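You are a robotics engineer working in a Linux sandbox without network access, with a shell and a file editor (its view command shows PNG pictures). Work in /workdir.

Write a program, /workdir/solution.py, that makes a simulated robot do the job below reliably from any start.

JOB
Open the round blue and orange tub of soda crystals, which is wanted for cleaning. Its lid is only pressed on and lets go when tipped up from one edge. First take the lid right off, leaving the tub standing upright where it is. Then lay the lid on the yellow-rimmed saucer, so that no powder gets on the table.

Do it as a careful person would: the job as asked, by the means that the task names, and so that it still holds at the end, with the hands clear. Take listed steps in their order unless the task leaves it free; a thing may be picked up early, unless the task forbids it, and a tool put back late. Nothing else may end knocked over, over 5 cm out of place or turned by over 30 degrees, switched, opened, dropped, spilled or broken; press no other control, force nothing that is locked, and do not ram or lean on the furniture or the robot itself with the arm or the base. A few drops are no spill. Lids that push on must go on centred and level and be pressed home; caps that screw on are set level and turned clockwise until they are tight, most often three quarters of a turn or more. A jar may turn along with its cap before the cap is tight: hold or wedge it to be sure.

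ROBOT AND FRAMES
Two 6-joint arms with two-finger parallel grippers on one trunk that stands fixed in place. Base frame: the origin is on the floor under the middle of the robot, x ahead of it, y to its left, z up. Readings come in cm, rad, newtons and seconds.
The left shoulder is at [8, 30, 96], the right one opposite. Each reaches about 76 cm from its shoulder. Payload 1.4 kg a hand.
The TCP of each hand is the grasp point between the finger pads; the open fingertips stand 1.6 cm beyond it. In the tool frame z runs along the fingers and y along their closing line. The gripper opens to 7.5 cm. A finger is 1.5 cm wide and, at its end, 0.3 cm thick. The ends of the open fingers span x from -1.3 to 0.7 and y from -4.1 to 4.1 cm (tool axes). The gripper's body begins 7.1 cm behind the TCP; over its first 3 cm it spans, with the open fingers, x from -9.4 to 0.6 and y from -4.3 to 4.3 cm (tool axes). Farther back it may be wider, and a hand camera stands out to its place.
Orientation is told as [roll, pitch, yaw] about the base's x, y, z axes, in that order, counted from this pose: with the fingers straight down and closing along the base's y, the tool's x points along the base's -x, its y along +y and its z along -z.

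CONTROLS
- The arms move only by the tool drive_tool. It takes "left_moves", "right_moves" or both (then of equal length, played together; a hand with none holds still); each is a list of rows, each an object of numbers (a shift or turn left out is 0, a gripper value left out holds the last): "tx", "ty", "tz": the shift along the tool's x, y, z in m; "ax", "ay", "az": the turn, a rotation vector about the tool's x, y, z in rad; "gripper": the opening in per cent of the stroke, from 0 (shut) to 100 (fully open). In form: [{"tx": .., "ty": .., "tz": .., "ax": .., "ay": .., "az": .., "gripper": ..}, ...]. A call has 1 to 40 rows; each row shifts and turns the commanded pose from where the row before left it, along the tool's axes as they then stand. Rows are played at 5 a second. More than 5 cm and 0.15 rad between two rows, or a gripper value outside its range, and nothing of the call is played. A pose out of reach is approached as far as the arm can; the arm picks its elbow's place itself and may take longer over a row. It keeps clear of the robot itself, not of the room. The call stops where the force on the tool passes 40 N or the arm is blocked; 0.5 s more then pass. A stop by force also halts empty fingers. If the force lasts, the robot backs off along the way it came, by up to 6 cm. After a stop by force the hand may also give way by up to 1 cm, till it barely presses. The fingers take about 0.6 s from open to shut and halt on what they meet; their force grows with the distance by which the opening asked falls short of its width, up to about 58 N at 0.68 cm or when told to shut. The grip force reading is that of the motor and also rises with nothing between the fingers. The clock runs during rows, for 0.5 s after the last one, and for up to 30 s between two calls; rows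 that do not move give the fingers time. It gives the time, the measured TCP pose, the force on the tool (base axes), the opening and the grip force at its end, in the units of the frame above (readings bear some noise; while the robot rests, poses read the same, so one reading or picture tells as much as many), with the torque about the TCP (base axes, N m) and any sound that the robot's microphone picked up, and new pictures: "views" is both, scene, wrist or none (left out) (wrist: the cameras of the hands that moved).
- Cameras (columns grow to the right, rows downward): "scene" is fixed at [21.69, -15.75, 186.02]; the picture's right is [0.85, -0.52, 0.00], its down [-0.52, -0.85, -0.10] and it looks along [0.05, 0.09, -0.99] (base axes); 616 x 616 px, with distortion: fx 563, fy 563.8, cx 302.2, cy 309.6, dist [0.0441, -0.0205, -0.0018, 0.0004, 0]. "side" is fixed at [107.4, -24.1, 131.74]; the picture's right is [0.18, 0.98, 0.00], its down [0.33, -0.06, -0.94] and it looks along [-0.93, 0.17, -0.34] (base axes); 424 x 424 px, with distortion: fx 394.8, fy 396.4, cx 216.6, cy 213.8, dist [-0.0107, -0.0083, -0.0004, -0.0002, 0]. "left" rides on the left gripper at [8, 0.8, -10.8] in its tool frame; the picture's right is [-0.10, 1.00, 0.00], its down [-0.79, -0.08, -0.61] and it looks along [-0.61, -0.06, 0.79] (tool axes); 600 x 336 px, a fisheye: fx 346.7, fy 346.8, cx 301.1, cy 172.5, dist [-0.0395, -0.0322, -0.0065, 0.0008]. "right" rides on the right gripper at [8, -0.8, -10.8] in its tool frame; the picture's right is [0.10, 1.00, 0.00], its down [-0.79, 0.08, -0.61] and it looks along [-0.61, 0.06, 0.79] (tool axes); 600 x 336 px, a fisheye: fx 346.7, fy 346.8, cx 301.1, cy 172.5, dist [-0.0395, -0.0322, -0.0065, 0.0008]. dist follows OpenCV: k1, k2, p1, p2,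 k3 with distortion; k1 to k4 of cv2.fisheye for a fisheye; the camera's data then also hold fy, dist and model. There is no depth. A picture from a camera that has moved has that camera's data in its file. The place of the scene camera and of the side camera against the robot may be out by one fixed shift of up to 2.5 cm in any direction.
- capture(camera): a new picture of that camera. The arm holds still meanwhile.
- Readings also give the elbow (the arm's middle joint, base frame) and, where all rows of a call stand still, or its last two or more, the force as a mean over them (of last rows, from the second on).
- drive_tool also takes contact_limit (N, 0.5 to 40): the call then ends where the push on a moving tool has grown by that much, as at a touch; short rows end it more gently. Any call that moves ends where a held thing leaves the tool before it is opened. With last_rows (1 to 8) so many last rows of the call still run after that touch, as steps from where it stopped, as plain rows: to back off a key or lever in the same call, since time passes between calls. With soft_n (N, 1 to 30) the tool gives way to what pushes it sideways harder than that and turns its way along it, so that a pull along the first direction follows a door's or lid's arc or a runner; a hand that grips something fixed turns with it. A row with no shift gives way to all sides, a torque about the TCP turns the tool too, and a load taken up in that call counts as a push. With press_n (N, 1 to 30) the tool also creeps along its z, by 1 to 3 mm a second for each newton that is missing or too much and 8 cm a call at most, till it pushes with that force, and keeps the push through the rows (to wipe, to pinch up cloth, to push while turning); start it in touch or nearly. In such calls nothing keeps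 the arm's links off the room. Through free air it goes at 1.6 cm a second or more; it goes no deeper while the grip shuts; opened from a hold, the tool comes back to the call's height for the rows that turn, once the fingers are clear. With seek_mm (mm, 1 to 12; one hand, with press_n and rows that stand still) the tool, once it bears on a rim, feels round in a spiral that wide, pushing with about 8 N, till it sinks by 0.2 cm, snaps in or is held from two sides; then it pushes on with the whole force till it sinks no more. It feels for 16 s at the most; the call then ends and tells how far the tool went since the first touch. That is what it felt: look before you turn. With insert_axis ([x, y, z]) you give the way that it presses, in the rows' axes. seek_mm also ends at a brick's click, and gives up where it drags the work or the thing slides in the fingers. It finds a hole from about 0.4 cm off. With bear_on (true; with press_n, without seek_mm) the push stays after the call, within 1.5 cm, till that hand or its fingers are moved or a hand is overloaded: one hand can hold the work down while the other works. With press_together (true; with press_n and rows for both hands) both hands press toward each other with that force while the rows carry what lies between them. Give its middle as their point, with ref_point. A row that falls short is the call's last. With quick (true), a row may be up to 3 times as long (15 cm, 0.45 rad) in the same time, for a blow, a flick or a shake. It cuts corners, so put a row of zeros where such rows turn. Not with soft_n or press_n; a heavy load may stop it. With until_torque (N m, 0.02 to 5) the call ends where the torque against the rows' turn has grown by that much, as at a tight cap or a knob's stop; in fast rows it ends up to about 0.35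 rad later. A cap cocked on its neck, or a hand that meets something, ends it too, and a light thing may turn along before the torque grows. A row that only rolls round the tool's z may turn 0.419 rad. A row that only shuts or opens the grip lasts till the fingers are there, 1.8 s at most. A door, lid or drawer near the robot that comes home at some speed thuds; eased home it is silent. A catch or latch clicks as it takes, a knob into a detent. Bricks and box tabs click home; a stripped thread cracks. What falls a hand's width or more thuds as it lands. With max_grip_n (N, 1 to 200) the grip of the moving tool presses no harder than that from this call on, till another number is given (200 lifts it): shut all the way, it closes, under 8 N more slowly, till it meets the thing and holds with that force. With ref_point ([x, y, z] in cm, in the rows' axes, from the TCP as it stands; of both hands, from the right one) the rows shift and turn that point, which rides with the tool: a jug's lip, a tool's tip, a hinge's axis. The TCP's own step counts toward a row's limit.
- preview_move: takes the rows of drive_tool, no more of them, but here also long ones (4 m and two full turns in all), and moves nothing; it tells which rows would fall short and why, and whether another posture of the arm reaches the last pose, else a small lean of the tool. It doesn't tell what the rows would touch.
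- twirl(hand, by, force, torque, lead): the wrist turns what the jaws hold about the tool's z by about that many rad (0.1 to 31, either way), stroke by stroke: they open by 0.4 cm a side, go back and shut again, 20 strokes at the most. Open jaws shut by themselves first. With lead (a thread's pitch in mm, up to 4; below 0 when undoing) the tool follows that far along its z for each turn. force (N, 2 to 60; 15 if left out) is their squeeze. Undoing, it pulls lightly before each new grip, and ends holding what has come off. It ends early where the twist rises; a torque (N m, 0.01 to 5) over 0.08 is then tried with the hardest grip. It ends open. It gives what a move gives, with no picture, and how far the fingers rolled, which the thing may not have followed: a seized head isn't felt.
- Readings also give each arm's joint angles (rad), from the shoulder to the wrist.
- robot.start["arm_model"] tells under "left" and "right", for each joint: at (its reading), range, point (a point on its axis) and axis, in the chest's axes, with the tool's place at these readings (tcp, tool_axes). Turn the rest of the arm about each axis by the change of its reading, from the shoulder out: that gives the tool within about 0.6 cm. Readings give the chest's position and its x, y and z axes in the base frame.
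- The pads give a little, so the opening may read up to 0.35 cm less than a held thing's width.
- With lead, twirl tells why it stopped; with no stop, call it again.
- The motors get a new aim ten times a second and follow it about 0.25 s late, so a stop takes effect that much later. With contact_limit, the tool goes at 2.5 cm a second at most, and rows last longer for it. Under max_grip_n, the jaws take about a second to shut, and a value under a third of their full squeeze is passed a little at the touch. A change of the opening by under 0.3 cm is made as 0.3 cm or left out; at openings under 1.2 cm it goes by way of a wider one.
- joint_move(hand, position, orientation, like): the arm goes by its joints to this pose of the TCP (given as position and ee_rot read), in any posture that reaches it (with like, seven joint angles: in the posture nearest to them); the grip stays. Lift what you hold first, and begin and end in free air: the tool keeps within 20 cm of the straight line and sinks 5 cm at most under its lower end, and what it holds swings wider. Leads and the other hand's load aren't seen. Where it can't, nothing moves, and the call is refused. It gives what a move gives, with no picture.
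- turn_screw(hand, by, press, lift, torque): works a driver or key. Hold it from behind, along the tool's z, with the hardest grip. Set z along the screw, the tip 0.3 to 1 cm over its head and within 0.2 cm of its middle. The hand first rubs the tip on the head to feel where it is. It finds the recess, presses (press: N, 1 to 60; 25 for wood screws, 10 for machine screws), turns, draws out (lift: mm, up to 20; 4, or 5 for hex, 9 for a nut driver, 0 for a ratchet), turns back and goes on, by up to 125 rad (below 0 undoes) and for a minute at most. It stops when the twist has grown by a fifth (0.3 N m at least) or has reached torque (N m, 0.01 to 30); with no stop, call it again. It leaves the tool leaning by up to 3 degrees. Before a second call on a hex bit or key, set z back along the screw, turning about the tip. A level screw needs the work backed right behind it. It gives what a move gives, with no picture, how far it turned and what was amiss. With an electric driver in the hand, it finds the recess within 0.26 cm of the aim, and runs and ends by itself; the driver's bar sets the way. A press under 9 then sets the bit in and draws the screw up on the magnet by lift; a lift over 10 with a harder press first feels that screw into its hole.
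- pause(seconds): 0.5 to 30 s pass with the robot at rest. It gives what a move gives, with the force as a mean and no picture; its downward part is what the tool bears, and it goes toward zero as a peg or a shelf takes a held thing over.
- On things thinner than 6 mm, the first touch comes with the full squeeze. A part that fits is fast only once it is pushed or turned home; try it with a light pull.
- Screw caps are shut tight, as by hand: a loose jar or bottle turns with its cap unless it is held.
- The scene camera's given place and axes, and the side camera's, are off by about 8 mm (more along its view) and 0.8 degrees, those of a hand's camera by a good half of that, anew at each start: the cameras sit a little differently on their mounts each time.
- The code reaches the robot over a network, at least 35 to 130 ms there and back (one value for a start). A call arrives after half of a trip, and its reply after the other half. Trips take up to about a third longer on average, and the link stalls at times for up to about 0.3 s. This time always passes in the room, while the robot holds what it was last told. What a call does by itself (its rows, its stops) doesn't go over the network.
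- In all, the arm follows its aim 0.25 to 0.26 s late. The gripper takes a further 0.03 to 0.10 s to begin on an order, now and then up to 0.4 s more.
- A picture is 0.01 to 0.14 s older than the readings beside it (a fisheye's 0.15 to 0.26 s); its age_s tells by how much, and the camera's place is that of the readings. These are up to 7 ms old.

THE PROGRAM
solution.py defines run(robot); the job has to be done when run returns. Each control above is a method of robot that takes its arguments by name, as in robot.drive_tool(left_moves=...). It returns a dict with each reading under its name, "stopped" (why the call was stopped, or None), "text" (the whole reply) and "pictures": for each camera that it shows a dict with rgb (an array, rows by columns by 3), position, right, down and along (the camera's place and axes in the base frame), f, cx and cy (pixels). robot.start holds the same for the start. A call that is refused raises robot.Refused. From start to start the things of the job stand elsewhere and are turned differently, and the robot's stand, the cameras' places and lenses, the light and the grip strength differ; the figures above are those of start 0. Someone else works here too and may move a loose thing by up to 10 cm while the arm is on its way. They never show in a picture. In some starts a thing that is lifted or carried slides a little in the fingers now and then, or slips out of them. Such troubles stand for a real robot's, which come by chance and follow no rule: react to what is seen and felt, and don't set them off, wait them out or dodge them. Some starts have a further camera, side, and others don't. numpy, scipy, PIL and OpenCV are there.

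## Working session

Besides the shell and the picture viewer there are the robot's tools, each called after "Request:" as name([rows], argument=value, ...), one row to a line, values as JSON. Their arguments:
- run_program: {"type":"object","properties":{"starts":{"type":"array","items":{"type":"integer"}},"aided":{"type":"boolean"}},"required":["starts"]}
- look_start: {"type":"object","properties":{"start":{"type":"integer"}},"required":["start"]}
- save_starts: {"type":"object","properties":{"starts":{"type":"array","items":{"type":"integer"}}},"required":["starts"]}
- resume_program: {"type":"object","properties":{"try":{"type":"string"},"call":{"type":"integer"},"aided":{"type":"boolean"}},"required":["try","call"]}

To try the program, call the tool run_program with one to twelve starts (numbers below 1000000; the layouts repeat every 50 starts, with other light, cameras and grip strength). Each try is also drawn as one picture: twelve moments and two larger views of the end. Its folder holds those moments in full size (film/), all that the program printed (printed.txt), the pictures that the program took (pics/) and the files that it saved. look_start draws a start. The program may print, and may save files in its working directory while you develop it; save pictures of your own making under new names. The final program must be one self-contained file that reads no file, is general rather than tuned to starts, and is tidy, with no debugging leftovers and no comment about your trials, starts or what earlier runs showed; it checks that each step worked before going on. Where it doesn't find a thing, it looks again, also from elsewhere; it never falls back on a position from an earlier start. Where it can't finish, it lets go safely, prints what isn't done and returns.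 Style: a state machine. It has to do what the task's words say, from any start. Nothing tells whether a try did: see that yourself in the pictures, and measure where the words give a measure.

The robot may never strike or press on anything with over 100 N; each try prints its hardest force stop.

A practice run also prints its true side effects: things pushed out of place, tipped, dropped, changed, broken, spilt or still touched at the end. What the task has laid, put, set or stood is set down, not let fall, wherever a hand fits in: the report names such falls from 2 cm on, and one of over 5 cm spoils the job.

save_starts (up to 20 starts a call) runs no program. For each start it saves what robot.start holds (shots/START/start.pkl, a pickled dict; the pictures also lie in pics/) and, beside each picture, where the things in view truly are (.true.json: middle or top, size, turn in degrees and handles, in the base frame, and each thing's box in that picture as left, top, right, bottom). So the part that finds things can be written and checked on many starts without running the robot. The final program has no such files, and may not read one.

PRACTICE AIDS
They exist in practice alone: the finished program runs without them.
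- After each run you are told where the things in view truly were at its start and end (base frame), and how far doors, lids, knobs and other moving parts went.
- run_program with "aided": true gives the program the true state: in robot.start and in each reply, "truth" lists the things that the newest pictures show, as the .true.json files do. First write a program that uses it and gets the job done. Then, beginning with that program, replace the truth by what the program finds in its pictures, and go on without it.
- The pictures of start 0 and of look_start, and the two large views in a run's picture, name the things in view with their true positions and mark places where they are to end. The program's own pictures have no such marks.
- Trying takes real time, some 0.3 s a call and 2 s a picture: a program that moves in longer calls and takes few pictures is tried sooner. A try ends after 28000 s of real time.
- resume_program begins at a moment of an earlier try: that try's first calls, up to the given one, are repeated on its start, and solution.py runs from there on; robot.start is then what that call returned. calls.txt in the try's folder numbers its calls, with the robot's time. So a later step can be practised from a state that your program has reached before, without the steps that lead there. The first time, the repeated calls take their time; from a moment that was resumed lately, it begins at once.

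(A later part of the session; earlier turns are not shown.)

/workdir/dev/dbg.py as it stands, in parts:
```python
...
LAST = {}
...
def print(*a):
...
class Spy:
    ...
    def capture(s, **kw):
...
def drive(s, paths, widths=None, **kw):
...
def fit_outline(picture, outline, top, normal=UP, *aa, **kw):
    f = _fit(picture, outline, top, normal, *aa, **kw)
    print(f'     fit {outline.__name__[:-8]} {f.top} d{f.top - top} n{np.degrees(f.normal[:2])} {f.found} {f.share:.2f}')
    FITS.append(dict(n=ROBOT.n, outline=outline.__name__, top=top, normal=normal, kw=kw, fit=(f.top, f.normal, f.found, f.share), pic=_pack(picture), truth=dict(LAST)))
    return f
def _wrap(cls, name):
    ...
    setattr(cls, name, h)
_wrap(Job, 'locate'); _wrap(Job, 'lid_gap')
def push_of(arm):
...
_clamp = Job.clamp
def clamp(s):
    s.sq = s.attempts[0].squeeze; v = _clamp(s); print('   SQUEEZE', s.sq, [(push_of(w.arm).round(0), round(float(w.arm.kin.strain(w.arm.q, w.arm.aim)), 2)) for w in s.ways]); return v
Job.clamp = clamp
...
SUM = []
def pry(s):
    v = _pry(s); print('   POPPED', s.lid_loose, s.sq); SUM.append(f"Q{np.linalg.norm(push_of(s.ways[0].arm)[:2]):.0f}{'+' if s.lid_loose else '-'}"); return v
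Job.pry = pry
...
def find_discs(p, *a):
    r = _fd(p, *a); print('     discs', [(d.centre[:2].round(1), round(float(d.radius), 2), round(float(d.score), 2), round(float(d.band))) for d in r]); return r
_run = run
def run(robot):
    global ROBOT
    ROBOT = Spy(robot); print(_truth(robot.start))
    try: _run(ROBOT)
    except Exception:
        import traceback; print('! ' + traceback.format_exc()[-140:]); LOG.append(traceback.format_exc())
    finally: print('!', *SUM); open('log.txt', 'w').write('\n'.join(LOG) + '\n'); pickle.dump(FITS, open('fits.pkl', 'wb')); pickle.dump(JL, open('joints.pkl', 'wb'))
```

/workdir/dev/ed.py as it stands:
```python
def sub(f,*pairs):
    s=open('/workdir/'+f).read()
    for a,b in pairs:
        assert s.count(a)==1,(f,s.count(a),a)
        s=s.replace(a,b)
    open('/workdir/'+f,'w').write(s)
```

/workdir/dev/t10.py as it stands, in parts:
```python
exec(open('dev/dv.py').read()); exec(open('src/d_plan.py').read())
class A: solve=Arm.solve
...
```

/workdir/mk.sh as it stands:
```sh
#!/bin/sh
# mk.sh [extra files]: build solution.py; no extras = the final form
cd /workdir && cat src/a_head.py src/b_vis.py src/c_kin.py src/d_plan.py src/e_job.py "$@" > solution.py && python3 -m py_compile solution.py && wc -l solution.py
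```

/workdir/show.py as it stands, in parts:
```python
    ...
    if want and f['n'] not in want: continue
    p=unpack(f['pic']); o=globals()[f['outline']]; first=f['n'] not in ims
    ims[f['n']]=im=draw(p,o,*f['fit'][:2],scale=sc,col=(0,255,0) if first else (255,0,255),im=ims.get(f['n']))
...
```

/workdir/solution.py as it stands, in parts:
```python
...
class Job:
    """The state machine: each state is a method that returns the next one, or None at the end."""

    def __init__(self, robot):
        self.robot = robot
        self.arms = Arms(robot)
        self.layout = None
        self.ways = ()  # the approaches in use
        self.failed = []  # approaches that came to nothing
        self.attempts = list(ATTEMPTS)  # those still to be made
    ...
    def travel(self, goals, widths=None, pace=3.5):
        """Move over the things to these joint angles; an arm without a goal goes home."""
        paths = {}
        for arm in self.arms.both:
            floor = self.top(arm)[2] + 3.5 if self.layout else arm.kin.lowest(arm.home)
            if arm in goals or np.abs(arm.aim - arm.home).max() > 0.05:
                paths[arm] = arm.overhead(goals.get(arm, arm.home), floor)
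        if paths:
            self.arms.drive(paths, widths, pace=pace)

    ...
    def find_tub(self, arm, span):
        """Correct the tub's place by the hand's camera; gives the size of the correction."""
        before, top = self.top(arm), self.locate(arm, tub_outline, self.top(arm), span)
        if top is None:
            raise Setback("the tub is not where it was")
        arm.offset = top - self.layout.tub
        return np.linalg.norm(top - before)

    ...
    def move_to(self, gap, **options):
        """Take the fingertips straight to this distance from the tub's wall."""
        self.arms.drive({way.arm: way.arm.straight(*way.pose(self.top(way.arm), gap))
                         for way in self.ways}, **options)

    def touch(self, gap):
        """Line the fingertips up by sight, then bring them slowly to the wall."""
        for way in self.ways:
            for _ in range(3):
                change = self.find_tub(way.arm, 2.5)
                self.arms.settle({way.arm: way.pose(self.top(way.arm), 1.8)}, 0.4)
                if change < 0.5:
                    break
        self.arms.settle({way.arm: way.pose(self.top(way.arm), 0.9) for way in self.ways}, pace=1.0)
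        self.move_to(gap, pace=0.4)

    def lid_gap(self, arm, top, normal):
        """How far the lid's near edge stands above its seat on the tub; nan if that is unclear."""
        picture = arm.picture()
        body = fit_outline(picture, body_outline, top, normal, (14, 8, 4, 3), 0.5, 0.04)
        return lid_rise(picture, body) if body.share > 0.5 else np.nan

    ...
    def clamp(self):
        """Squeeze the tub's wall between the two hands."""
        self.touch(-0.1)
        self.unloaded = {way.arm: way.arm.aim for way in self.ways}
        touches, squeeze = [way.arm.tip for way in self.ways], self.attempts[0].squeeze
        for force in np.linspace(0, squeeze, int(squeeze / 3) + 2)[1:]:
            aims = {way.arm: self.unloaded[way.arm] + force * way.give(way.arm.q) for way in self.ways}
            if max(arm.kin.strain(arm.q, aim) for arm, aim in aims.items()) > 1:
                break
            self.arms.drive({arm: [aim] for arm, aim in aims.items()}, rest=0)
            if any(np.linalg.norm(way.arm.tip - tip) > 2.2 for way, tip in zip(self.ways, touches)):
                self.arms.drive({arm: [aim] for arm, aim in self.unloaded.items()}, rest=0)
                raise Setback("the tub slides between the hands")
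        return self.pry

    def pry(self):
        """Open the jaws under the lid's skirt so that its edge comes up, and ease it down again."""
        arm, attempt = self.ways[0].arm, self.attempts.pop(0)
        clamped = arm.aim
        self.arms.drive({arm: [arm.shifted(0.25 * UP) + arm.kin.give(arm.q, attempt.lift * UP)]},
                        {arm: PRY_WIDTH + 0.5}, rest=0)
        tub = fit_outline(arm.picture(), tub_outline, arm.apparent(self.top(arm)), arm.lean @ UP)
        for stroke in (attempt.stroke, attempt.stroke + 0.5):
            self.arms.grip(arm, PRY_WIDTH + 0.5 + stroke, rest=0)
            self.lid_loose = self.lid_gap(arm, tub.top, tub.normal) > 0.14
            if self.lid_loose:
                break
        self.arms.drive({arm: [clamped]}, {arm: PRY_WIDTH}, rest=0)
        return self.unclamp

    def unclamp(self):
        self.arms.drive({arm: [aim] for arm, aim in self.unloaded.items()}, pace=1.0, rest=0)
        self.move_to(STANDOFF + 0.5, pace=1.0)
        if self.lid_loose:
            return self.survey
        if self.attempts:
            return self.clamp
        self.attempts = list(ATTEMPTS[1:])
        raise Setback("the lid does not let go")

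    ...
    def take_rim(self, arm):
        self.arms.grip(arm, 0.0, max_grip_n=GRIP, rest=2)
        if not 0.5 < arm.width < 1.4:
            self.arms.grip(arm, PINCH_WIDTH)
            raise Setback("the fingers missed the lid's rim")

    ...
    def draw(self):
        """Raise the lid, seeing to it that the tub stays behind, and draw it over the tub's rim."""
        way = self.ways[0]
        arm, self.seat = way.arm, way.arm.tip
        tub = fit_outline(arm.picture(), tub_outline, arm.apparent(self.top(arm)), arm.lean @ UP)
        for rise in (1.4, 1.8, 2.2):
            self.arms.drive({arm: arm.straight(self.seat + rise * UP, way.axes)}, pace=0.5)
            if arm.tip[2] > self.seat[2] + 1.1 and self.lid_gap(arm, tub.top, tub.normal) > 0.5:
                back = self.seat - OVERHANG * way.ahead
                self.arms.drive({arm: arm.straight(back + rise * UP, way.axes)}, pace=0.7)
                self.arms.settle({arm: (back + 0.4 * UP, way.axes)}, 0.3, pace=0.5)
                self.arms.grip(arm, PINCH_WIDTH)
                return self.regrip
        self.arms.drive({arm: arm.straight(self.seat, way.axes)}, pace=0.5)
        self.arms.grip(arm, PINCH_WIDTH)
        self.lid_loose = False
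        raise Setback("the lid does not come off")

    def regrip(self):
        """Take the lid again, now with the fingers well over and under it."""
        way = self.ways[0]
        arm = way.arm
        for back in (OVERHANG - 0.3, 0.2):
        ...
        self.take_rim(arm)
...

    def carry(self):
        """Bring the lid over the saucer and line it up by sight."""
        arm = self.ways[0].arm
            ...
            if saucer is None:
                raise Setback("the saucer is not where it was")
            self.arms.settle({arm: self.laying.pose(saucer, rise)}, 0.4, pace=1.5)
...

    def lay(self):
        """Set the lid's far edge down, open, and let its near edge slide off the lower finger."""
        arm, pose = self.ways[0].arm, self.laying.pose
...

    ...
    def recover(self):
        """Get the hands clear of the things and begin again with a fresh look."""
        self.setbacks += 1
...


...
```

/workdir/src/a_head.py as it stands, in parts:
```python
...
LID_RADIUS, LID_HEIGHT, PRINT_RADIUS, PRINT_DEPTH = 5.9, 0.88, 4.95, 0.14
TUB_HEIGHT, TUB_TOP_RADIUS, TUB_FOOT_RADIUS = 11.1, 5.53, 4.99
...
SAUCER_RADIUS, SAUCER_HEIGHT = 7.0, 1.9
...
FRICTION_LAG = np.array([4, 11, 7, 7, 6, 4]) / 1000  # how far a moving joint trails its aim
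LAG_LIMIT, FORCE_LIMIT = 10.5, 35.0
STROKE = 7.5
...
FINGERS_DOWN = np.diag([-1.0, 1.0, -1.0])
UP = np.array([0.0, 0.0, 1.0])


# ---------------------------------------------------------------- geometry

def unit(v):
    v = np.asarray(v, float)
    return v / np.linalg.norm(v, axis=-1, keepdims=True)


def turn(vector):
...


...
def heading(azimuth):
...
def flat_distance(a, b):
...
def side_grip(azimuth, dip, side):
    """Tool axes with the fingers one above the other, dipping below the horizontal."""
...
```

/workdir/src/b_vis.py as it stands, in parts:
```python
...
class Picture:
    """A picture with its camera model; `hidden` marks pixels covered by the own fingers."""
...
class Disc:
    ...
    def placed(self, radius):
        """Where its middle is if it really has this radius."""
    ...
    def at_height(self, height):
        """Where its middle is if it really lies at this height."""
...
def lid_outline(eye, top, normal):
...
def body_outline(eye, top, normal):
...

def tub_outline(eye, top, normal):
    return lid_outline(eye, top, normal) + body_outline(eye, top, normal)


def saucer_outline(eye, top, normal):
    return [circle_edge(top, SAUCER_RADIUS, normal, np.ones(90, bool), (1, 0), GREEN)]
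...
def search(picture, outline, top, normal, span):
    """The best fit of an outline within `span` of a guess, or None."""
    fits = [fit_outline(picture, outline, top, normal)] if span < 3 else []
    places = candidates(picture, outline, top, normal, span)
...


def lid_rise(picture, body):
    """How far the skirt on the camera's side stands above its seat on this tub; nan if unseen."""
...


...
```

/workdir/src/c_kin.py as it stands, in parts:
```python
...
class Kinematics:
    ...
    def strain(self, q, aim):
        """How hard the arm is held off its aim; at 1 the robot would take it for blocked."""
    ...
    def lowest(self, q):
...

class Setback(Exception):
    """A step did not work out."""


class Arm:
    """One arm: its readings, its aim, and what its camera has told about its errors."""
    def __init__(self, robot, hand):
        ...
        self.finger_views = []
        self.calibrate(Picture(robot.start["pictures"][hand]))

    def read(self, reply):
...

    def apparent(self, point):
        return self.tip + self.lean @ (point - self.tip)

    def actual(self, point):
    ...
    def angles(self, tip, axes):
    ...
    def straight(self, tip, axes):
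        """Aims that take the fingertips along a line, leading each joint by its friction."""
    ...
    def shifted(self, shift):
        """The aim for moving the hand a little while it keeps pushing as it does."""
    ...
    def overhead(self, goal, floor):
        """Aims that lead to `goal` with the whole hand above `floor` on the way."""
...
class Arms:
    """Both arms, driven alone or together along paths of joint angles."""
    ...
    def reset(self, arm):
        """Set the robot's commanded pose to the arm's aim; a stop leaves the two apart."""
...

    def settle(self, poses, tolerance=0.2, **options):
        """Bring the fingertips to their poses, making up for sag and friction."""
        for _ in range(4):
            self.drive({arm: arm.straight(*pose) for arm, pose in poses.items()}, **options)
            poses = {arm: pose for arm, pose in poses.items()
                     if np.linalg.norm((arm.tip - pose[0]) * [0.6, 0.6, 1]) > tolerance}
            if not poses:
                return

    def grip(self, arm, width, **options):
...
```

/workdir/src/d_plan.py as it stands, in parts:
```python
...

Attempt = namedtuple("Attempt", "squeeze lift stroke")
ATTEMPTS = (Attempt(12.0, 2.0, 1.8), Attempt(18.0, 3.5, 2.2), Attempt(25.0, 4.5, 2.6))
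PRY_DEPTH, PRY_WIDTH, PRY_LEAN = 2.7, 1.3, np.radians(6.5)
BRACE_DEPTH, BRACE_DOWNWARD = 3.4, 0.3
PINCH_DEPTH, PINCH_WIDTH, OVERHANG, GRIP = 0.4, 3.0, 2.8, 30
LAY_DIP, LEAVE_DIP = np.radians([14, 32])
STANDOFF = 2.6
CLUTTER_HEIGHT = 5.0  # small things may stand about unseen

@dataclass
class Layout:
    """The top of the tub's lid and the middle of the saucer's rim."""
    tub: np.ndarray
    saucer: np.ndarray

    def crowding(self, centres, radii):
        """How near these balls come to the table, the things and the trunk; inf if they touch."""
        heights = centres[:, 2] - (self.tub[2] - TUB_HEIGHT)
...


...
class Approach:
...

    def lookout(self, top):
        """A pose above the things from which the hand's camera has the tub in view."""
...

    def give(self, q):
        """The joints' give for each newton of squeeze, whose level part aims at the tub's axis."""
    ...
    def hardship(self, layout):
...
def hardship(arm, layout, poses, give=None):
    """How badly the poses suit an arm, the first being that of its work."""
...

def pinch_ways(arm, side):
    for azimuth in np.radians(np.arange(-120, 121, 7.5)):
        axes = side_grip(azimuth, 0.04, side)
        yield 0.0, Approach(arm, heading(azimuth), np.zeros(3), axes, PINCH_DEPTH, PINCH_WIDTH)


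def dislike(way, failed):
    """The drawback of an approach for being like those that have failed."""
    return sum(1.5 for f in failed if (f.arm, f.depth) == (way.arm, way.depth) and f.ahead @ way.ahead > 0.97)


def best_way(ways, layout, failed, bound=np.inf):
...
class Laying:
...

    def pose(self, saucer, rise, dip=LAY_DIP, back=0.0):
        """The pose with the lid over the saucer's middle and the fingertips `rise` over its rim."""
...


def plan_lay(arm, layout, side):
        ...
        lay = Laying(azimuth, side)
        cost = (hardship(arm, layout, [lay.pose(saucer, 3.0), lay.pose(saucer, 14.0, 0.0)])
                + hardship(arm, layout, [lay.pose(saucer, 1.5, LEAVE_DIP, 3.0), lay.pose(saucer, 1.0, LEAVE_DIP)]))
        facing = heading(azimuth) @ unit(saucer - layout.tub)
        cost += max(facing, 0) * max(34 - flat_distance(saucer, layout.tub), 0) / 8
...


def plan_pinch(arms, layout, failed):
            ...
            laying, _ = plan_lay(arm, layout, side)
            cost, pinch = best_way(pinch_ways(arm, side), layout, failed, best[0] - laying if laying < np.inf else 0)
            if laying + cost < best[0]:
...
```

```bash
cd /workdir && rm -rf src_v2 && cp -r src src_v2 && cat > src/e_job.py <<'E'


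# ---------------------------------------------------------------- the job

class Job:
    """The state machine: each state is a method that returns the next one, or None at the end."""

    def __init__(self, robot):
        self.robot = robot
        self.arms = Arms(robot)
        self.layout = None
        self.ways = ()  # the approaches in use
        self.failed = []  # approaches that came to nothing
        self.attempts = list(ATTEMPTS)  # those still to be made
        self.unloaded = {}  # the aims at which the hands only just touch the tub
        self.squeeze = 0.0
        self.seat = None  # where the fingertips took the lid
        self.laying = None
        self.saucer = None  # its place in the readings of the arm that carries the lid
        self.lid_loose = self.lid_off = self.lid_laid = False
        self.setbacks = []

    # ------------------------------------------------------------ moving

    def top(self, arm):
        return self.layout.tub + arm.offset

    def travel(self, goals, widths=None):
        """Move over the things to these joint angles; an arm without a goal goes home."""
        paths = {}
        for arm in self.arms.both:
            floor = self.top(arm)[2] + 3.5 if self.layout else arm.kin.lowest(arm.home)
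            if arm in goals or np.abs(arm.aim - arm.home).max() > 0.05:
                paths[arm] = arm.overhead(goals.get(arm, arm.home), floor)
        if paths:
            self.arms.drive(paths, widths)

    def park(self, swing=0.0):
        goals = {arm: arm.home + [swing * np.sign(arm.kin.point[0, 1]), 0, 0, 0, 0, 0]
                 for arm in self.arms.both}
        self.travel(goals)
        for arm in goals:
            self.arms.reset(arm)

    def move_to(self, gap, **options):
        """Take the fingertips straight to this distance from the tub's wall."""
        self.arms.drive({way.arm: way.arm.straight(*way.pose(self.top(way.arm), gap))
                         for way in self.ways}, **options)

    def mend_heights(self):
        """Bring fingertips that are too high or too low to their heights on the tub."""
        self.arms.settle({way.arm: (way.arm.tip + way.slack(self.top(way.arm)) * UP, way.axes)
                          for way in self.ways}, 0.45, pace=0.5)

    def touch(self):
        """Line the fingertips up by sight, then bring them slowly to the wall."""
        for way in self.ways:
            for _ in range(3):
                change = self.find_tub(way.arm, 2.5)
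                self.arms.settle({way.arm: way.pose(self.top(way.arm), 1.8)}, 0.4)
                if change < 0.5:
                    break
        self.arms.settle({way.arm: way.pose(self.top(way.arm), 0.9) for way in self.ways}, pace=1.0)
        self.move_to(-0.1, pace=0.4)
        self.mend_heights()

    def back_off(self, gap):
        """Take the hands from the tub, lowering them first so that a raised lid is not dragged."""
        self.mend_heights()
        self.move_to(gap, pace=1.0)

    def take_rim(self, arm):
        self.arms.grip(arm, 0.0, max_grip_n=GRIP, rest=2)
        if not arm.feels_lid():
            raise Setback("the fingers missed the lid's rim")

    def carry_to(self, arm, tip, axes):
        """Take the lid, held level and clear of the tub, to this pose."""
        self.arms.drive({arm: arm.overhead(arm.angles(tip, axes), self.top(arm)[2] - 1)}, pace=2.0)

    # ------------------------------------------------------------ looking

    def fixed_views(self):
        for camera in ("scene", "side"):
            if camera in self.robot.start["pictures"]:
                yield Picture(self.robot.capture(camera=camera)["pictures"][camera])

    def find_tub(self, arm, span):
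        """Correct the tub's place by the hand's camera; gives the size of the correction."""
        picture, before = arm.picture(), self.top(arm)
        if self.lid_loose and span > NEAR:
            self.layout.seating = seating(picture, arm.apparent(before), arm.lean @ UP, span)
        top = arm.locate(picture, self.layout.seating.outline, before, span)
        if top is None:
            raise Setback("the tub and its lid are not where they were")
        arm.offset = top - self.layout.tub
        return np.linalg.norm(top - before)

    def sight(self, plan):
        """Plan the approaches, look at the tub from their lookouts, and plan anew from the sight."""
        for look in range(3):
            self.ways = plan(self.arms.both, self.layout, self.failed)
            goals = {way.arm: way.arm.angles(*way.lookout(self.top(way.arm))) for way in self.ways}
            self.travel(goals, {way.arm: way.width if look else STROKE for way in self.ways})
            if max([self.find_tub(way.arm, FAR) for way in self.ways]) < 2.0 and look:
                break
        self.move_to(STANDOFF, widths={way.arm: way.width for way in self.ways}, pace=1.5)

    def tub_at_hand(self, arm):
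        return fit_outline(arm.picture(), self.layout.seating.outline, arm.apparent(self.top(arm)),
                           arm.lean @ UP)

    def lid_gap(self, arm, tub):
        """How far the lid's near edge stands above its seat on the tub; nan if that is unclear."""
        picture = arm.picture()
        body = fit_outline(picture, body_outline, tub.top, tub.normal, slack=0.5, lean=0.04)
        return lid_rise(picture, body) if body.share > 0.5 else np.nan

    # ------------------------------------------------------------ states: loosening the lid

    def survey(self):
        """Find the tub and the saucer, if need be with the arms swung aside."""
        for swing in (0.0, 0.3):
            self.park(swing)
            for picture in self.fixed_views():
                layout = read_layout(picture, self.layout)
                if layout:
                    self.layout = layout
                    for arm in self.arms.both:
                        arm.offset[:2] = 0
                    return self.sight_lid if self.lid_loose else self.sight_tub
        raise Setback("the saucer and the tub with its lid are not both in view")

    def sight_tub(self):
        self.sight(plan_clamp)
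        return self.clamp

    def clamp(self):
        """Squeeze the tub's wall between the two hands, as hard as asked or as they can."""
        self.touch()
        self.unloaded = {way.arm: way.arm.aim for way in self.ways}
        touches, attempt = [way.arm.tip for way in self.ways], self.attempts[0]
        for force in np.linspace(0, attempt.squeeze, int(attempt.squeeze / 3) + 2)[1:]:
            aims = {way.arm: self.unloaded[way.arm] + force * way.give(way.arm.q)
                    for way in self.ways}
            if max(arm.kin.strain(arm.q, aim) for arm, aim in aims.items()) > attempt.strain:
                break
            self.arms.drive({arm: [aim] for arm, aim in aims.items()}, rest=0)
            self.squeeze = force
            if any(np.linalg.norm(way.arm.tip - tip) > 2.2 for way, tip in zip(self.ways, touches)):
                self.arms.drive({arm: [aim] for arm, aim in self.unloaded.items()}, rest=0)
                raise Setback("the tub slides between the hands")
        return self.pry

    def pry(self):
        """Open the jaws under the lid's skirt so that its edge comes up, and ease it down again."""
        way, attempt = self.ways[0], self.attempts.pop(0) if self.attempts[1:] else self.attempts[0]
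        arm, clamped = way.arm, way.arm.aim
        lifting = arm.shifted(0.25 * UP) + arm.kin.give(arm.q, PRY_LIFT * self.squeeze * UP)
        self.arms.drive({arm: [lifting]}, {arm: PRY_WIDTH + 0.5}, rest=0)
        tub = self.tub_at_hand(arm)
        width = arm.width + attempt.stroke + np.clip(way.slack(self.top(arm)) + 0.3, -0.4, 0.8)
        for further in (0.0, 0.5):
            try:
                self.arms.grip(arm, width + further, rest=0)
            finally:
                self.lid_loose = self.lid_gap(arm, tub) > 0.14
            if self.lid_loose:
                break
        self.arms.drive({arm: [clamped]}, {arm: PRY_WIDTH}, rest=0)
        return self.unclamp

    def unclamp(self):
        self.arms.drive({arm: [aim] for arm, aim in self.unloaded.items()}, pace=1.0, rest=0)
        self.back_off(STANDOFF + 0.5)
        if self.lid_loose:
            self.ways = ()
            return self.survey
        raise Setback("the lid does not let go")

    # ------------------------------------------------------------ states: moving the lid

    def sight_lid(self):
        self.sight(plan_pinch)
        return self.pinch

    def pinch(self):
        """Take the loose lid by as much as it stands out from the tub's wall."""
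        way = self.ways[0]
        overhang = min(self.layout.seating.overhang(way.ahead), OVERHANG)
        self.touch()
        self.move_to(-0.4 - overhang, pace=0.4)
        self.take_rim(way.arm)
        self.seat = way.arm.tip
        return self.draw if overhang < OVERHANG - 0.7 else self.lift

    def draw(self):
        """Raise the lid, seeing to it that the tub stays behind, and draw it over the tub's rim."""
        way = self.ways[0]
        arm, overhang = way.arm, self.layout.seating.overhang(way.ahead)
        tub, back = self.tub_at_hand(arm), self.seat - (OVERHANG - overhang) * way.ahead
        for rise in (1.4, 1.8, 2.2):
            self.arms.drive({arm: arm.straight(self.seat + rise * UP, way.axes)}, pace=0.5)
            if arm.tip[2] > self.seat[2] + 1.1 and (overhang > 0.6 or self.lid_gap(arm, tub) > 0.5):
                self.arms.drive({arm: arm.straight(back + rise * UP, way.axes)}, pace=0.7)
                self.arms.settle({arm: (back + 0.4 * UP, way.axes)}, 0.3, pace=0.5)
                self.arms.grip(arm, PINCH_WIDTH)
                return self.regrip
        self.arms.drive({arm: arm.straight(self.seat, way.axes)}, pace=0.5)
        self.lid_loose = False
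        raise Setback("the lid does not come off")

    def regrip(self):
        """Take the lid again, now with the fingers well over and under it."""
        way = self.ways[0]
        arm, deep = way.arm, self.seat - 0.2 * (way.ahead + UP)
        for back in (flat_distance(arm.tip, deep), 0.0):
            self.arms.settle({arm: (deep - back * way.ahead, way.axes)}, 0.3, pace=0.7)
        self.take_rim(arm)
        return self.lift

    def lift(self):
        way = self.ways[0]
        way.arm.holds_lid = self.lid_off = True
        self.arms.drive({way.arm: way.arm.straight(self.seat + 4 * UP, way.axes)}, pace=0.8)
        return self.carry

    def carry(self):
        """Bring the lid over the saucer and line it up by sight."""
        arm = self.ways[0].arm
        _, self.laying = plan_lay(arm, self.layout, np.sign(arm.axes[2, 1]))
        if self.laying is None:
            raise Setback("the hand cannot get at the saucer")
        self.saucer = self.layout.saucer + arm.offset
        self.carry_to(arm, *self.laying.pose(self.saucer, 13.0))
        for rise, span in ((9.0, FAR), (6.0, NEAR)):
            saucer = arm.locate(arm.picture(), saucer_outline, self.saucer, span)
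            if saucer is None:
                raise Setback("the saucer is not where it was")
            self.saucer = saucer
            self.arms.settle({arm: self.laying.pose(saucer, rise)}, 0.4, pace=1.5)
        if not arm.feels_lid():
            raise Setback("the lid has slipped from the fingers")
        return self.lay

    def lay(self):
        """Set the lid's far edge down, open, and let its near edge slide off the lower finger."""
        arm, saucer, laying = self.ways[0].arm, self.saucer, self.laying
        self.arms.settle({arm: laying.pose(saucer, 4.0, LAY_DIP)}, 0.3, pace=1.0)
        self.arms.drive({arm: arm.straight(*laying.pose(saucer, 2.4, LAY_DIP))}, pace=0.5)
        arm.holds_lid = False
        self.arms.grip(arm, LEAVE_WIDTH)
        for rise, back in LEAVE_PATH:
            self.arms.drive({arm: arm.straight(*laying.pose(saucer, rise, LEAVE_DIP, back))}, pace=0.5)
        return self.check

    def check(self):
        """See from above that the lid lies on the saucer."""
        arm = self.ways[0].arm
        self.arms.drive({arm: arm.straight(*self.laying.pose(self.saucer, 11.0, LEAVE_DIP, 5.0))},
                        {arm: STROKE})
        lid = search(arm.picture(), lid_outline, arm.apparent(self.saucer + 0.6 * UP),
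                     arm.lean @ UP, 4.0)
        self.lid_laid = lid is not None and np.linalg.norm(arm.actual(lid.top) - self.saucer) < 3.0
        self.ways = ()
        if not self.lid_laid:
            raise Setback("the lid does not lie on the saucer")
        return self.finish

    def finish(self):
        self.park()

    # ------------------------------------------------------------ states: after a setback

    def recover(self):
        """Get the hands clear of the things and begin again with a fresh look."""
        if any(arm.holds_lid and arm.feels_lid() for arm in self.arms.both):
            return self.bring_back
        self.failed += self.ways
        try:
            for way in self.ways:
                way.arm.holds_lid = False
                self.arms.grip(way.arm, way.width)
            if any(way.is_at(self.top(way.arm)) for way in self.ways):
                self.back_off(STANDOFF + OVERHANG * self.lid_loose)
        finally:
            self.ways = ()
        return self.survey if len(self.setbacks) < MOST_SETBACKS else self.finish

    def bring_back(self):
        """Hold the lid over the tub again and look for the saucer anew."""
        way = self.ways[0]
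        self.carry_to(way.arm, self.seat + 4 * UP, way.axes)
        if self.setbacks[-2:-1] != self.setbacks[-1:] and len(self.setbacks) < MOST_SETBACKS:
            for picture in self.fixed_views():
                for disc in find_discs(picture, SURVEY_HEIGHT):
                    saucer = disc.at_height(self.layout.saucer[2])
                    if (flat_distance(saucer, self.layout.tub) > LID_RADIUS + SAUCER_RADIUS - 1
                            and abs(disc.placed(SAUCER_RADIUS)[2] - saucer[2]) < 5):
                        self.layout.saucer = saucer
                        return self.carry
        return self.put_back

    def put_back(self):
        """Set the lid down on the tub where it was taken."""
        way = self.ways[0]
        self.arms.drive({way.arm: way.arm.straight(self.seat + 0.3 * UP, way.axes)}, pace=0.5)
        way.arm.holds_lid = self.lid_off = False
        return self.recover


def run(robot):
    job = Job(robot)
    state = job.survey
    while state is not None:
        try:
            state = state()
        except (Setback, robot.Refused) as setback:
            job.setbacks.append(str(setback))
            state = job.recover if len(job.setbacks) < MOST_SETBACKS + 4 else None
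    if not job.lid_laid:
        undone = "lay the lid" if job.lid_off else "take the lid off the tub and lay it"
        print(f"Not done: {undone} on the saucer ({job.setbacks[-1]}).")
E
cat > /tmp/e.py <<'E'
exec(open('/workdir/dev/ed.py').read())
sub('src/b_vis.py',
('''def lid_rise(picture, body):''','''class Seating:
    """How the lid lies on the tub: its shift from its seat, and its axis less the tub's."""

    def __init__(self, shift=(0, 0, 0), slope=(0, 0, 0)):
        self.shift, self.slope = np.array(shift, float), np.array(slope, float)

    def overhang(self, ahead):
        """How far it is shifted toward a hand that comes this way."""
        return -self.shift @ ahead

    def outline(self, eye, top, normal):
        return (lid_outline(eye, top, unit(normal + self.slope))
                + body_outline(eye, top - self.shift, normal))


def seating(picture, top, normal, span):
    """How a loose lid lies; it is taken to sit square unless the picture speaks against that."""
    lid = search(picture, lid_outline, top, normal, span)
    if lid is None:
        raise Setback("the lid is not on the tub")
    if fit_outline(picture, Seating().outline, lid.top, lid.normal).share < 0.8:
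        body = search(picture, body_outline, lid.top, normal, 3.5)
        if body and abs((lid.top - body.top) @ normal) < 1.2:
            return Seating(lid.top - body.top, lid.normal - body.normal)
    return Seating()


def lid_rise(picture, body):'''),
('''def tub_outline(eye, top, normal):
    return lid_outline(eye, top, normal) + body_outline(eye, top, normal)


''',''),
('if span < 3 else []','if span <= NEAR else []'))
sub('src/a_head.py',
('''UP = np.array([0.0, 0.0, 1.0])
''','''UP = np.array([0.0, 0.0, 1.0])

NEAR, FAR = 2.5, 8.0  # how far from its guessed place a hand's camera looks for a thing
SURVEY_HEIGHT = 95.0  # about the height at which the fixed cameras look for things
MOST_SETBACKS = 8


class Setback(Exception):
    """A step did not work out."""
'''),
('LAG_LIMIT, FORCE_LIMIT = 10.5, 35.0','LAG_LIMIT, FORCE_LIMIT = 10.5, 35.0  # from here on the robot takes an arm for blocked'))
sub('src/c_kin.py',
('''class Setback(Exception):
    """A step did not work out."""


''',''),
('''    def apparent(self, point):''','''    def feels_lid(self):
        return 0.5 < self.width < 1.4

    def locate(self, picture, outline, guess, span):
        """Where a level thing is in the arm's readings, or None; also learns how these lean."""
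        fit = search(picture, outline, self.apparent(guess), self.lean @ UP, span)
        if fit is None:
            return None
        self.lean = turn(np.cross(UP, fit.normal))
        return self.actual(fit.top)

    def apparent(self, point):'''),
('''    def settle(self, poses, tolerance=0.2, **options):
        """Bring the fingertips to their poses, making up for sag and friction."""
        for _ in range(4):
            self.drive({arm: arm.straight(*pose) for arm, pose in poses.items()}, **options)
            poses = {arm: pose for arm, pose in poses.items()
                     if np.linalg.norm((arm.tip - pose[0]) * [0.6, 0.6, 1]) > tolerance}
            if not poses:
                return
''','''    def settle(self, poses, tolerance=0.25, **options):
        """Bring the fingertips to their poses, making up for sag and friction."""
        for _ in range(4):
            paths = {arm: arm.straight(tip, axes) for arm, (tip, axes) in poses.items()
                     if np.linalg.norm((arm.tip - tip) * [0.6, 0.6, 1]) > tolerance}
            if paths:
                self.drive(paths, **options)
'''))
sub('src/d_plan.py',
('''Attempt = namedtuple("Attempt", "squeeze lift stroke")
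ATTEMPTS = (Attempt(12.0, 2.0, 1.8), Attempt(18.0, 3.5, 2.2), Attempt(25.0, 4.5, 2.6))
PRY_DEPTH, PRY_WIDTH, PRY_LEAN = 2.7, 1.3, np.radians(6.5)
''','''Attempt = namedtuple("Attempt", "squeeze strain stroke")
ATTEMPTS = (Attempt(12.0, 0.85, 1.8), Attempt(18.0, 0.95, 2.2), Attempt(25.0, 1.0, 2.6))
PRY_DEPTH, PRY_WIDTH, PRY_LEAN = 2.7, 1.3, np.radians(6.5)
PRY_LIFT = 0.18  # the prying arm's upward pull for each newton of squeeze
'''),
('''LAY_DIP, LEAVE_DIP = np.radians([14, 32])
''','''LAY_DIP, LEAVE_DIP = np.radians([14, 38])
LEAVE_WIDTH = 3.5
LEAVE_PATH = ((2.0, 0.9), (2.4, 4.2))  # how far up and back the opened hand goes from the lid
'''),
('''    saucer: np.ndarray

    def crowding''','''    saucer: np.ndarray
    seating: Seating

    def crowding'''),
('''@dataclass
class Approach:''','''def read_layout(picture, earlier):
    """The layout that a fixed camera shows, or None."""
    discs = find_discs(picture, SURVEY_HEIGHT)[:2]
    if len(discs) < 2:
        return None
    lid, saucer = sorted(discs, key=lambda disc: -disc.band)
    tub = lid.placed(LID_RADIUS)
    if earlier:
        if abs(tub[2] - earlier.tub[2]) > TUB_HEIGHT / 2:
            return None
        tub = lid.at_height(earlier.tub[2])
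    return Layout(tub, saucer.at_height(tub[2] - TUB_HEIGHT + SAUCER_HEIGHT), Seating())


@dataclass
class Approach:'''),
('''    def lookout(self, top):''','''    def slack(self, top):
        """How far the fingertips are below their height."""
        return self.pose(top)[0][2] - self.arm.tip[2]

    def is_at(self, top):
        """Whether the fingertips are at the tub rather than on their way to it."""
        return abs(self.slack(top)) < 4 and flat_distance(self.arm.tip, self.pose(top)[0]) < 5

    def lookout(self, top):'''),
('''def pinch_ways(arm, side):
    for azimuth in np.radians(np.arange(-120, 121, 7.5)):
        axes = side_grip(azimuth, 0.04, side)
        yield 0.0, Approach(arm, heading(azimuth), np.zeros(3), axes, PINCH_DEPTH, PINCH_WIDTH)
''','''def pinch_ways(arm, side, lid):
    """Approaches, with their drawbacks, to where the lid stands out from the wall."""
    for azimuth in np.radians(np.arange(-150, 151, 7.5)):
        ahead, axes = heading(azimuth), side_grip(azimuth, 0.04, side)
        depth = PINCH_DEPTH - LID_RADIUS * lid.slope @ ahead
        drawback = np.hypot(*lid.shift[:2]) - lid.overhang(ahead) + 30 * max(-lid.overhang(ahead), 0)
        yield drawback, Approach(arm, ahead, np.zeros(3), axes, depth, PINCH_WIDTH)
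'''),
('(f.arm, f.depth) == (way.arm, way.depth)','(f.arm, f.width) == (way.arm, way.width)'),
('best_way(pinch_ways(arm, side), layout','best_way(pinch_ways(arm, side, layout.seating), layout'),
('def pose(self, saucer, rise, dip=LAY_DIP, back=0.0):','def pose(self, saucer, rise, dip=0.0, back=0.0):'),
('''        cost = (hardship(arm, layout, [lay.pose(saucer, 3.0), lay.pose(saucer, 14.0, 0.0)])
                + hardship(arm, layout, [lay.pose(saucer, 1.5, LEAVE_DIP, 3.0), lay.pose(saucer, 1.0, LEAVE_DIP)]))
''','''        coming = [lay.pose(saucer, 3.0, LAY_DIP), lay.pose(saucer, 6.0), lay.pose(saucer, 13.0)]
        leaving = [lay.pose(saucer, rise, LEAVE_DIP, back) for rise, back in LEAVE_PATH[::-1]]
        cost = hardship(arm, layout, coming) + hardship(arm, layout, leaving)
'''))
sub('dev/dbg.py',
("_wrap(Job, 'locate')","_wrap(Arm, 'locate')"),
("outline.__name__[:-8]","outline.__name__[:-8] or 'tub'"),
("outline=outline.__name__,","outline=outline.__name__, seat=getattr(outline, '__self__', None) and (outline.__self__.shift, outline.__self__.slope),"),
("s.sq = s.attempts[0].squeeze; v = _clamp(s); print","v = _clamp(s); s.sq = s.squeeze; print"),
("""SUM.append(f"Q{np.linalg.norm(push_of(s.ways[0].arm)[:2]):.0f}{'+' if s.lid_loose else '-'}")""","""SUM.append(f"Q{s.sq:.0f}{'+' if s.lid_loose else '-'}")"""),
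("_run = run\n","""_seating = seating
def seating(*a):
    v = _seating(*a); print('     seating', v.shift, np.degrees(v.slope)); return v
def _state(name):
    g = getattr(Job, name)
    def h(s):
        print(name)
        try: return g(s)
        except Setback as e: print('! ' + name + ':', str(e)[:60]); raise
    setattr(Job, name, h)
def _states():
    for n in 'survey sight_tub clamp pry unclamp sight_lid pinch draw regrip lift carry lay check finish recover bring_back put_back centre'.split():
        if hasattr(Job, n): _state(n)
def _result():
    if 'lid' not in LAST: return ''
    L, S = LAST['lid'], LAST['saucer']; return f"lid off {flat_distance(L['centre'], S['centre']):.1f} z{L['centre'][2]} t{L['tilt']} n{ROBOT.n}"
_run = run
"""),
("ROBOT = Spy(robot); print","_states(); ROBOT = Spy(robot); print"),
("print('!', *SUM)","print('!', *SUM, _result())"))
sub('show.py',("o=globals()[f['outline']]","o=Seating(*f['seat']).outline if f.get('seat') else Seating().outline if f['outline']=='tub_outline' else globals()[f['outline']]"))
E
python3 /tmp/e.py && ./mk.sh dev/dbg.py && cat dev/t10.py
```

```text
1334 solution.py
exec(open('dev/dv.py').read()); exec(open('src/d_plan.py').read())
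class A: solve=Arm.solve
def desc(a,lay):
    tip,R=a.pose(lay.tub); q=a.arm.kin.solve(tip-a.arm.lean@R@TIP,a.arm.lean@R); g=a.give(q)*18; c,r=a.arm.kin.balls(q)
    lo=(c[1:,2]-r[1:]).min()-88.6
    ram=t.get('ramekin'); rm=np.maximum(np.hypot(*(c-ram)[:,:2].T)-4.2,c[:,2]-93.1)-r
    return f"{a.arm.hand[0]} p{np.degrees(azimuth_of(a.push+1e-3*a.ahead)):4.0f} h{np.degrees(azimuth_of(R[:,2])):4.0f} d{-np.degrees(np.arcsin(R[2,2])):3.0f} s{R[2,1]:4.1f} m{a.arm.kin.margin(q):.2f} Q{18/a.arm.kin.strain(q,q+g):.0f} c{a.hardship(lay):.1f} lo{lo:.1f} ram{rm.min():3.0f}"
ims=[]
for i in (map(int,sys.argv[1:]) if sys.argv[1:] else range(36)):
    s=pickle.load(open(f'shots/{i}/start.pkl','rb'))
    t={}
    for f in glob.glob(f'shots/{i}/pics/*.true.json'): t.update({x['name']:np.array(x['centre']) for x in json.load(open(f))['things']})
    t.setdefault('ramekin',np.array([200.,0,0]))
    arms=[]
    for h in HANDS:
        a=A(); a.hand=h; a.kin=Kinematics(s,h); a.offset=np.zeros(3); a.lean=turn([0,-float(os.environ.get('LEAN',0)),0]); arms.append(a)
    tub,sau=t['lid']+.5*UP,t['saucer']+UP
    lay=Layout(tub,sau); t0=time.time()
    try:
        p,b=plan_clamp(arms,lay,[]); n,=plan_pinch(arms,lay,[]); c,l=plan_lay(n.arm,lay,np.sign(n.axes[2,1]))
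        print(f'{i:2d}',lay.tub[:2].round(),desc(p,lay),'|',desc(b,lay),'|',desc(n,lay)[:1],desc(n,lay)[8:30],f'lay{np.degrees(l.azimuth):.0f} c{c:.1f} {time.time()-t0:.0f}s')
    except Setback as e: print(i,lay.tub,e)
```

```bash
cd /workdir && cat > /tmp/e.py <<'E'
exec(open('/workdir/dev/ed.py').read())
sub('src/e_job.py',
("        self.attempts = list(ATTEMPTS)  # those still to be made\n","        self.attempt = 0  # the index of the attempt that is next\n"),
("self.attempts[0]\n        for force","ATTEMPTS[self.attempt]\n        for force"),
("""        way, attempt = self.ways[0], self.attempts.pop(0) if self.attempts[1:] else self.attempts[0]
""","""        way, attempt = self.ways[0], ATTEMPTS[self.attempt]
        self.attempt = (self.attempt + 1) % len(ATTEMPTS)
"""),
("""            return self.survey
        raise Setback("the lid does not let go")""","""            return self.survey
        if self.attempt:
            return self.clamp
        raise Setback("the lid does not let go")"""))
sub('dev/t10.py',("Layout(tub,sau)","Layout(tub,sau,Seating())"))
E
python3 /tmp/e.py && ./mk.sh dev/dbg.py && LEAN=0.05 python3 dev/t10.py | awk -F'|' '{print substr($1,1,14) $3}' | paste - - 
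```

```text
1337 solution.py
 0 [43. -1.] l r h  68 d  2 s 1.0 m0.34 lay40 c3.6 1s	 1 [ 48. -18.] r h  45 d  2 s 1.0 m0.26 lay90 c0.0 1s
 2 [ 68. -23.] l h -68 d  2 s 1.0 m0.33 lay10 c0.0 1s	 3 [ 69. -21.] l h -68 d  2 s 1.0 m0.34 lay0 c0.0 1s
 4 [ 36. -20.] l h -90 d  2 s-1.0 m0.41 lay-80 c0.0 2s	 5 [ 46. -22.] l h -82 d  2 s-1.0 m0.46 lay-50 c0.3 1s
 6 [68. 13.] r r h  -7 d  2 s 1.0 m0.37 lay50 c0.0 1s	 7 [ 51. -11.] r h  60 d  2 s-1.0 m0.29 lay10 c0.1 1s
 8 [ 52. -18.] r h  45 d  2 s 1.0 m0.33 lay90 c0.0 1s	 9 [ 53. -12.] l h -75 d  2 s-1.0 m0.40 lay-70 c1.1 1s
10 [ 61. -14.] l h -75 d  2 s-1.0 m0.39 lay-70 c0.3 1s	11 [65. -3.] l l h -68 d  2 s-1.0 m0.34 lay-40 c0.0 1s
12 [ 50. -17.] r h  45 d  2 s 1.0 m0.28 lay70 c0.1 1s	13 [ 52. -13.] r h  -7 d  2 s-1.0 m0.29 lay10 c0.1 1s
14 [60. -5.] l r h  -7 d  2 s 1.0 m0.37 lay40 c0.1 1s	15 [ 52. -14.] r h  45 d  2 s 1.0 m0.31 lay30 c0.1 1s
16 [ 51. -14.] r h  45 d  2 s 1.0 m0.30 lay30 c0.1 1s	17 [61. -7.] l r h -15 d  2 s 1.0 m0.39 lay80 c0.3 1s
18 [54. -5.] l l h -68 d  2 s-1.0 m0.40 lay-30 c0.0 1s	19 [60. -8.] l l h -68 d  2 s-1.0 m0.44 lay-30 c0.0 1s
20 [ 55. -17.] l h -82 d  2 s 1.0 m0.40 lay30 c0.0 1s	21 [ 72. -11.] l h -52 d  2 s-1.0 m0.36 lay-70 c0.0 0s
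22 [ 46. -11.] l h -75 d  2 s-1.0 m0.43 lay-50 c0.2 1s	23 [56. -9.] l r h  45 d  2 s 1.0 m0.37 lay40 c0.2 1s
24 [ 38. -17.] l h -82 d  2 s-1.0 m0.47 lay-60 c0.1 1s	25 [60. -7.] l l h -68 d  2 s-1.0 m0.42 lay-50 c0.0 1s
26 [ 63. -20.] r h -23 d  2 s-1.0 m0.38 lay10 c0.0 1s	27 [ 54. -11.] l h -75 d  2 s-1.0 m0.38 lay-40 c0.0 1s
28 [ 44. -16.] l h -82 d  2 s-1.0 m0.39 lay-70 c1.4 1s	29 [ 58. -20.] l h -82 d  2 s 1.0 m0.40 lay-30 c0.0 0s
30 [ 38. -20.] l h -90 d  2 s-1.0 m0.38 lay-70 c0.4 1s	31 [ 66. -12.] r h -15 d  2 s-1.0 m0.43 lay60 c0.0 1s
32 [ 54. -13.] l h -75 d  2 s-1.0 m0.41 lay-40 c0.0 1s	33 [ 40. -12.] l h -82 d  2 s-1.0 m0.36 lay-70 c4.3 1s
34 [50.  5.] l l h -52 d  2 s-1.0 m0.33 lay-50 c0.5 1s	35 [ 39. -16.] r h  52 d  2 s 1.0 m0.11 lay60 c0.3 1s/workdir/dev/t10.py:7: RuntimeWarning: divide by zero encountered in scalar divide
  return f"{a.arm.hand[0]} p{np.degrees(azimuth_of(a.push+1e-3*a.ahead)):4.0f} h{np.degrees(azimuth_of(R[:,2])):4.0f} d{-np.degrees(np.arcsin(R[2,2])):3.0f} s{R[2,1]:4.1f} m{a.arm.kin.margin(q):.2f} Q{18/a.arm.kin.strain(q,q+g):.0f} c{a.hardship(lay):.1f} lo{lo:.1f} ram{rm.min():3.0f}"
```

Request:
run_program(starts=[0,8,11,2,3,29], aided=true)

```text
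start 0: the program ran to its end; ended at 159 s after 124 calls; force stops 0; side effects: tub with lid was pushed out of place; picture: runs/037_start0/film.png
truly, at the start (base frame, cm): soda crystals tub middle [42.8, -0.7, 94.0], turned -33.0 degrees; lid middle [42.8, -0.7, 99.2], turned -33.0 degrees; saucer middle [39.6, 17.7, 89.5], turned 117.0 degrees; monitor power button middle [40.8, -76.6, 103.6], slid to -0.0 (shut 0.0, open 0.2); round stool seat middle [9.0, -51.0, 64.3], turned to -0.0 degrees (shut -1350.0, open 4050.0); ramekin middle [65.0, -31.8, 90.9], turned -90.0 degrees
truly, at the end (base frame, cm): soda crystals tub middle [44.3, 2.7, 94.0], turned -65.0 degrees; lid middle [38.6, 16.7, 90.8], turned -85.0 degrees; saucer middle [39.6, 17.6, 89.5], turned 114.0 degrees; ramekin middle [65.0, -31.8, 90.9], turned -90.0 degrees
truly, parts that move: monitor power button slides from 0 (shut) to 2 (open) mm: -0 at the start, -0 to -0 on the way, -0 at the end; round stool seat turns from -1350 (shut) to 4050 (open) degrees: -0 at the start, -0 to -0 on the way, -0 at the end
! Q12- Q18- Q25+ lid off 1.3 z90.8 t7 n124

start 8: the program ran to its end; ended at 165 s after 133 calls; force stops 0; side effects: none; picture: runs/037_start8/film.png
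truly, at the start (base frame, cm): soda crystals tub middle [52.5, -17.9, 94.0], turned -50.0 degrees; lid middle [52.5, -17.9, 99.2], turned -50.0 degrees; saucer middle [38.8, 21.9, 89.5], turned -80.0 degrees; monitor power button middle [40.8, -76.6, 103.6], slid to -0.0 (shut 0.0, open 0.2); round stool seat middle [9.0, -51.0, 64.3], turned to -0.0 degrees (shut -1350.0, open 4050.0)
truly, at the end (base frame, cm): soda crystals tub middle [54.9, -18.6, 94.0], turned -55.0 degrees; lid middle [38.7, 20.8, 90.7], turned 26.0 degrees; saucer middle [39.0, 22.0, 89.5], turned -80.0 degrees; ramekin middle [65.0, -32.8, 90.9], turned -90.0 degrees
truly, parts that move: monitor power button slides from 0 (shut) to 2 (open) mm: -0 at the start, -0 to -0 on the way, -0 at the end; round stool seat turns from -1350 (shut) to 4050 (open) degrees: -0 at the start, -0 to -0 on the way, -0 at the end
! Q12- Q18- Q19+ lid off 1.2 z90.7 t5 n133

start 11: the program ran to its end; ended at 115 s after 73 calls; force stops 0; side effects: none; picture: runs/037_start11/film.png
truly, at the start (base frame, cm): soda crystals tub middle [64.7, -3.2, 94.0], turned 8.0 degrees; lid middle [64.7, -3.2, 99.2], turned 8.0 degrees; saucer middle [60.7, 25.0, 89.5], turned -3.0 degrees; monitor power button middle [40.8, -76.6, 103.6], slid to -0.0 (shut 0.0, open 0.2); round stool seat middle [9.0, -51.0, 64.3], turned to -0.0 degrees (shut -1350.0, open 4050.0)
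truly, at the end (base frame, cm): soda crystals tub middle [65.4, -3.6, 94.0], turned 6.0 degrees; lid middle [59.7, 25.2, 90.7], turned 64.0 degrees; saucer middle [60.9, 25.0, 89.5], turned -3.0 degrees
truly, parts that move: monitor power button slides from 0 (shut) to 2 (open) mm: -0 at the start, -0 to -0 on the way, -0 at the end; round stool seat turns from -1350 (shut) to 4050 (open) degrees: -0 at the start, -0 to -0 on the way, -0 at the end
! Q12+ lid off 1.2 z90.7 t7 n73

start 2: the program ran to its end; ended at 107 s after 72 calls; force stops 0; side effects: none; picture: runs/037_start2/film.png
truly, at the start (base frame, cm): soda crystals tub middle [67.5, -23.2, 94.0], turned -27.0 degrees; lid middle [67.5, -23.2, 99.2], turned -27.0 degrees; saucer middle [58.6, -0.1, 89.5], turned 140.0 degrees; round stool seat middle [14.0, -61.0, 64.3], turned to -0.0 degrees (shut -1350.0, open 4050.0)
truly, at the end (base frame, cm): soda crystals tub middle [68.6, -23.6, 94.0], turned -29.0 degrees; lid middle [57.7, -0.9, 90.8], turned 19.0 degrees; saucer middle [58.8, -0.1, 89.5], turned 139.0 degrees
truly, parts that move: round stool seat turns from -1350 (shut) to 4050 (open) degrees: -0 at the start, -0 to -0 on the way, -0 at the end
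! pry: stopped in row 1 (left hand): the arm was blocked (hand on s
! lid off 1.4 z90.8 t6 n72

start 3: the program ran to its end; ended at 112 s after 73 calls; force stops 0; side effects: none; picture: runs/037_start3/film.png
truly, at the start (base frame, cm): soda crystals tub middle [68.9, -20.8, 94.0], turned -126.0 degrees; lid middle [68.9, -20.8, 99.2], turned -126.0 degrees; saucer middle [64.4, -1.7, 89.5], turned -156.0 degrees; round stool seat middle [14.0, -61.0, 64.3], turned to -0.0 degrees (shut -1350.0, open 4050.0)
truly, at the end (base frame, cm): soda crystals tub middle [69.5, -21.4, 94.0], turned -129.0 degrees; lid middle [63.1, -1.5, 90.8], turned -91.0 degrees; saucer middle [64.5, -1.9, 89.5], turned -157.0 degrees
truly, parts that move: round stool seat turns from -1350 (shut) to 4050 (open) degrees: -0 at the start, -0 to -0 on the way, -0 at the end
! Q7+ lid off 1.5 z90.8 t8 n73

start 29: the program ran to its end; ended at 123 s after 79 calls; force stops 0; side effects: none; picture: runs/037_start29/film.png
truly, at the start (base frame, cm): soda crystals tub middle [57.7, -20.5, 94.0], turned -35.0 degrees; lid middle [57.7, -20.5, 99.2], turned -35.0 degrees; saucer middle [68.7, 8.8, 89.5], turned -167.0 degrees; ramekin middle [70.0, -35.7, 90.9], turned -90.0 degrees; round stool seat middle [14.0, -61.0, 64.3], turned to -0.0 degrees (shut -1350.0, open 4050.0)
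truly, at the end (base frame, cm): soda crystals tub middle [58.4, -21.2, 94.0], turned -38.0 degrees; lid middle [67.2, 8.5, 90.8], turned 19.0 degrees; saucer middle [68.7, 8.7, 89.5], turned -167.0 degrees; ramekin middle [70.0, -35.7, 90.9], turned -90.0 degrees
truly, parts that move: round stool seat turns from -1350 (shut) to 4050 (open) degrees: -0 at the start, -0 to -0 on the way, -0 at the end
! Q12+ lid off 1.5 z90.8 t8 n79
```

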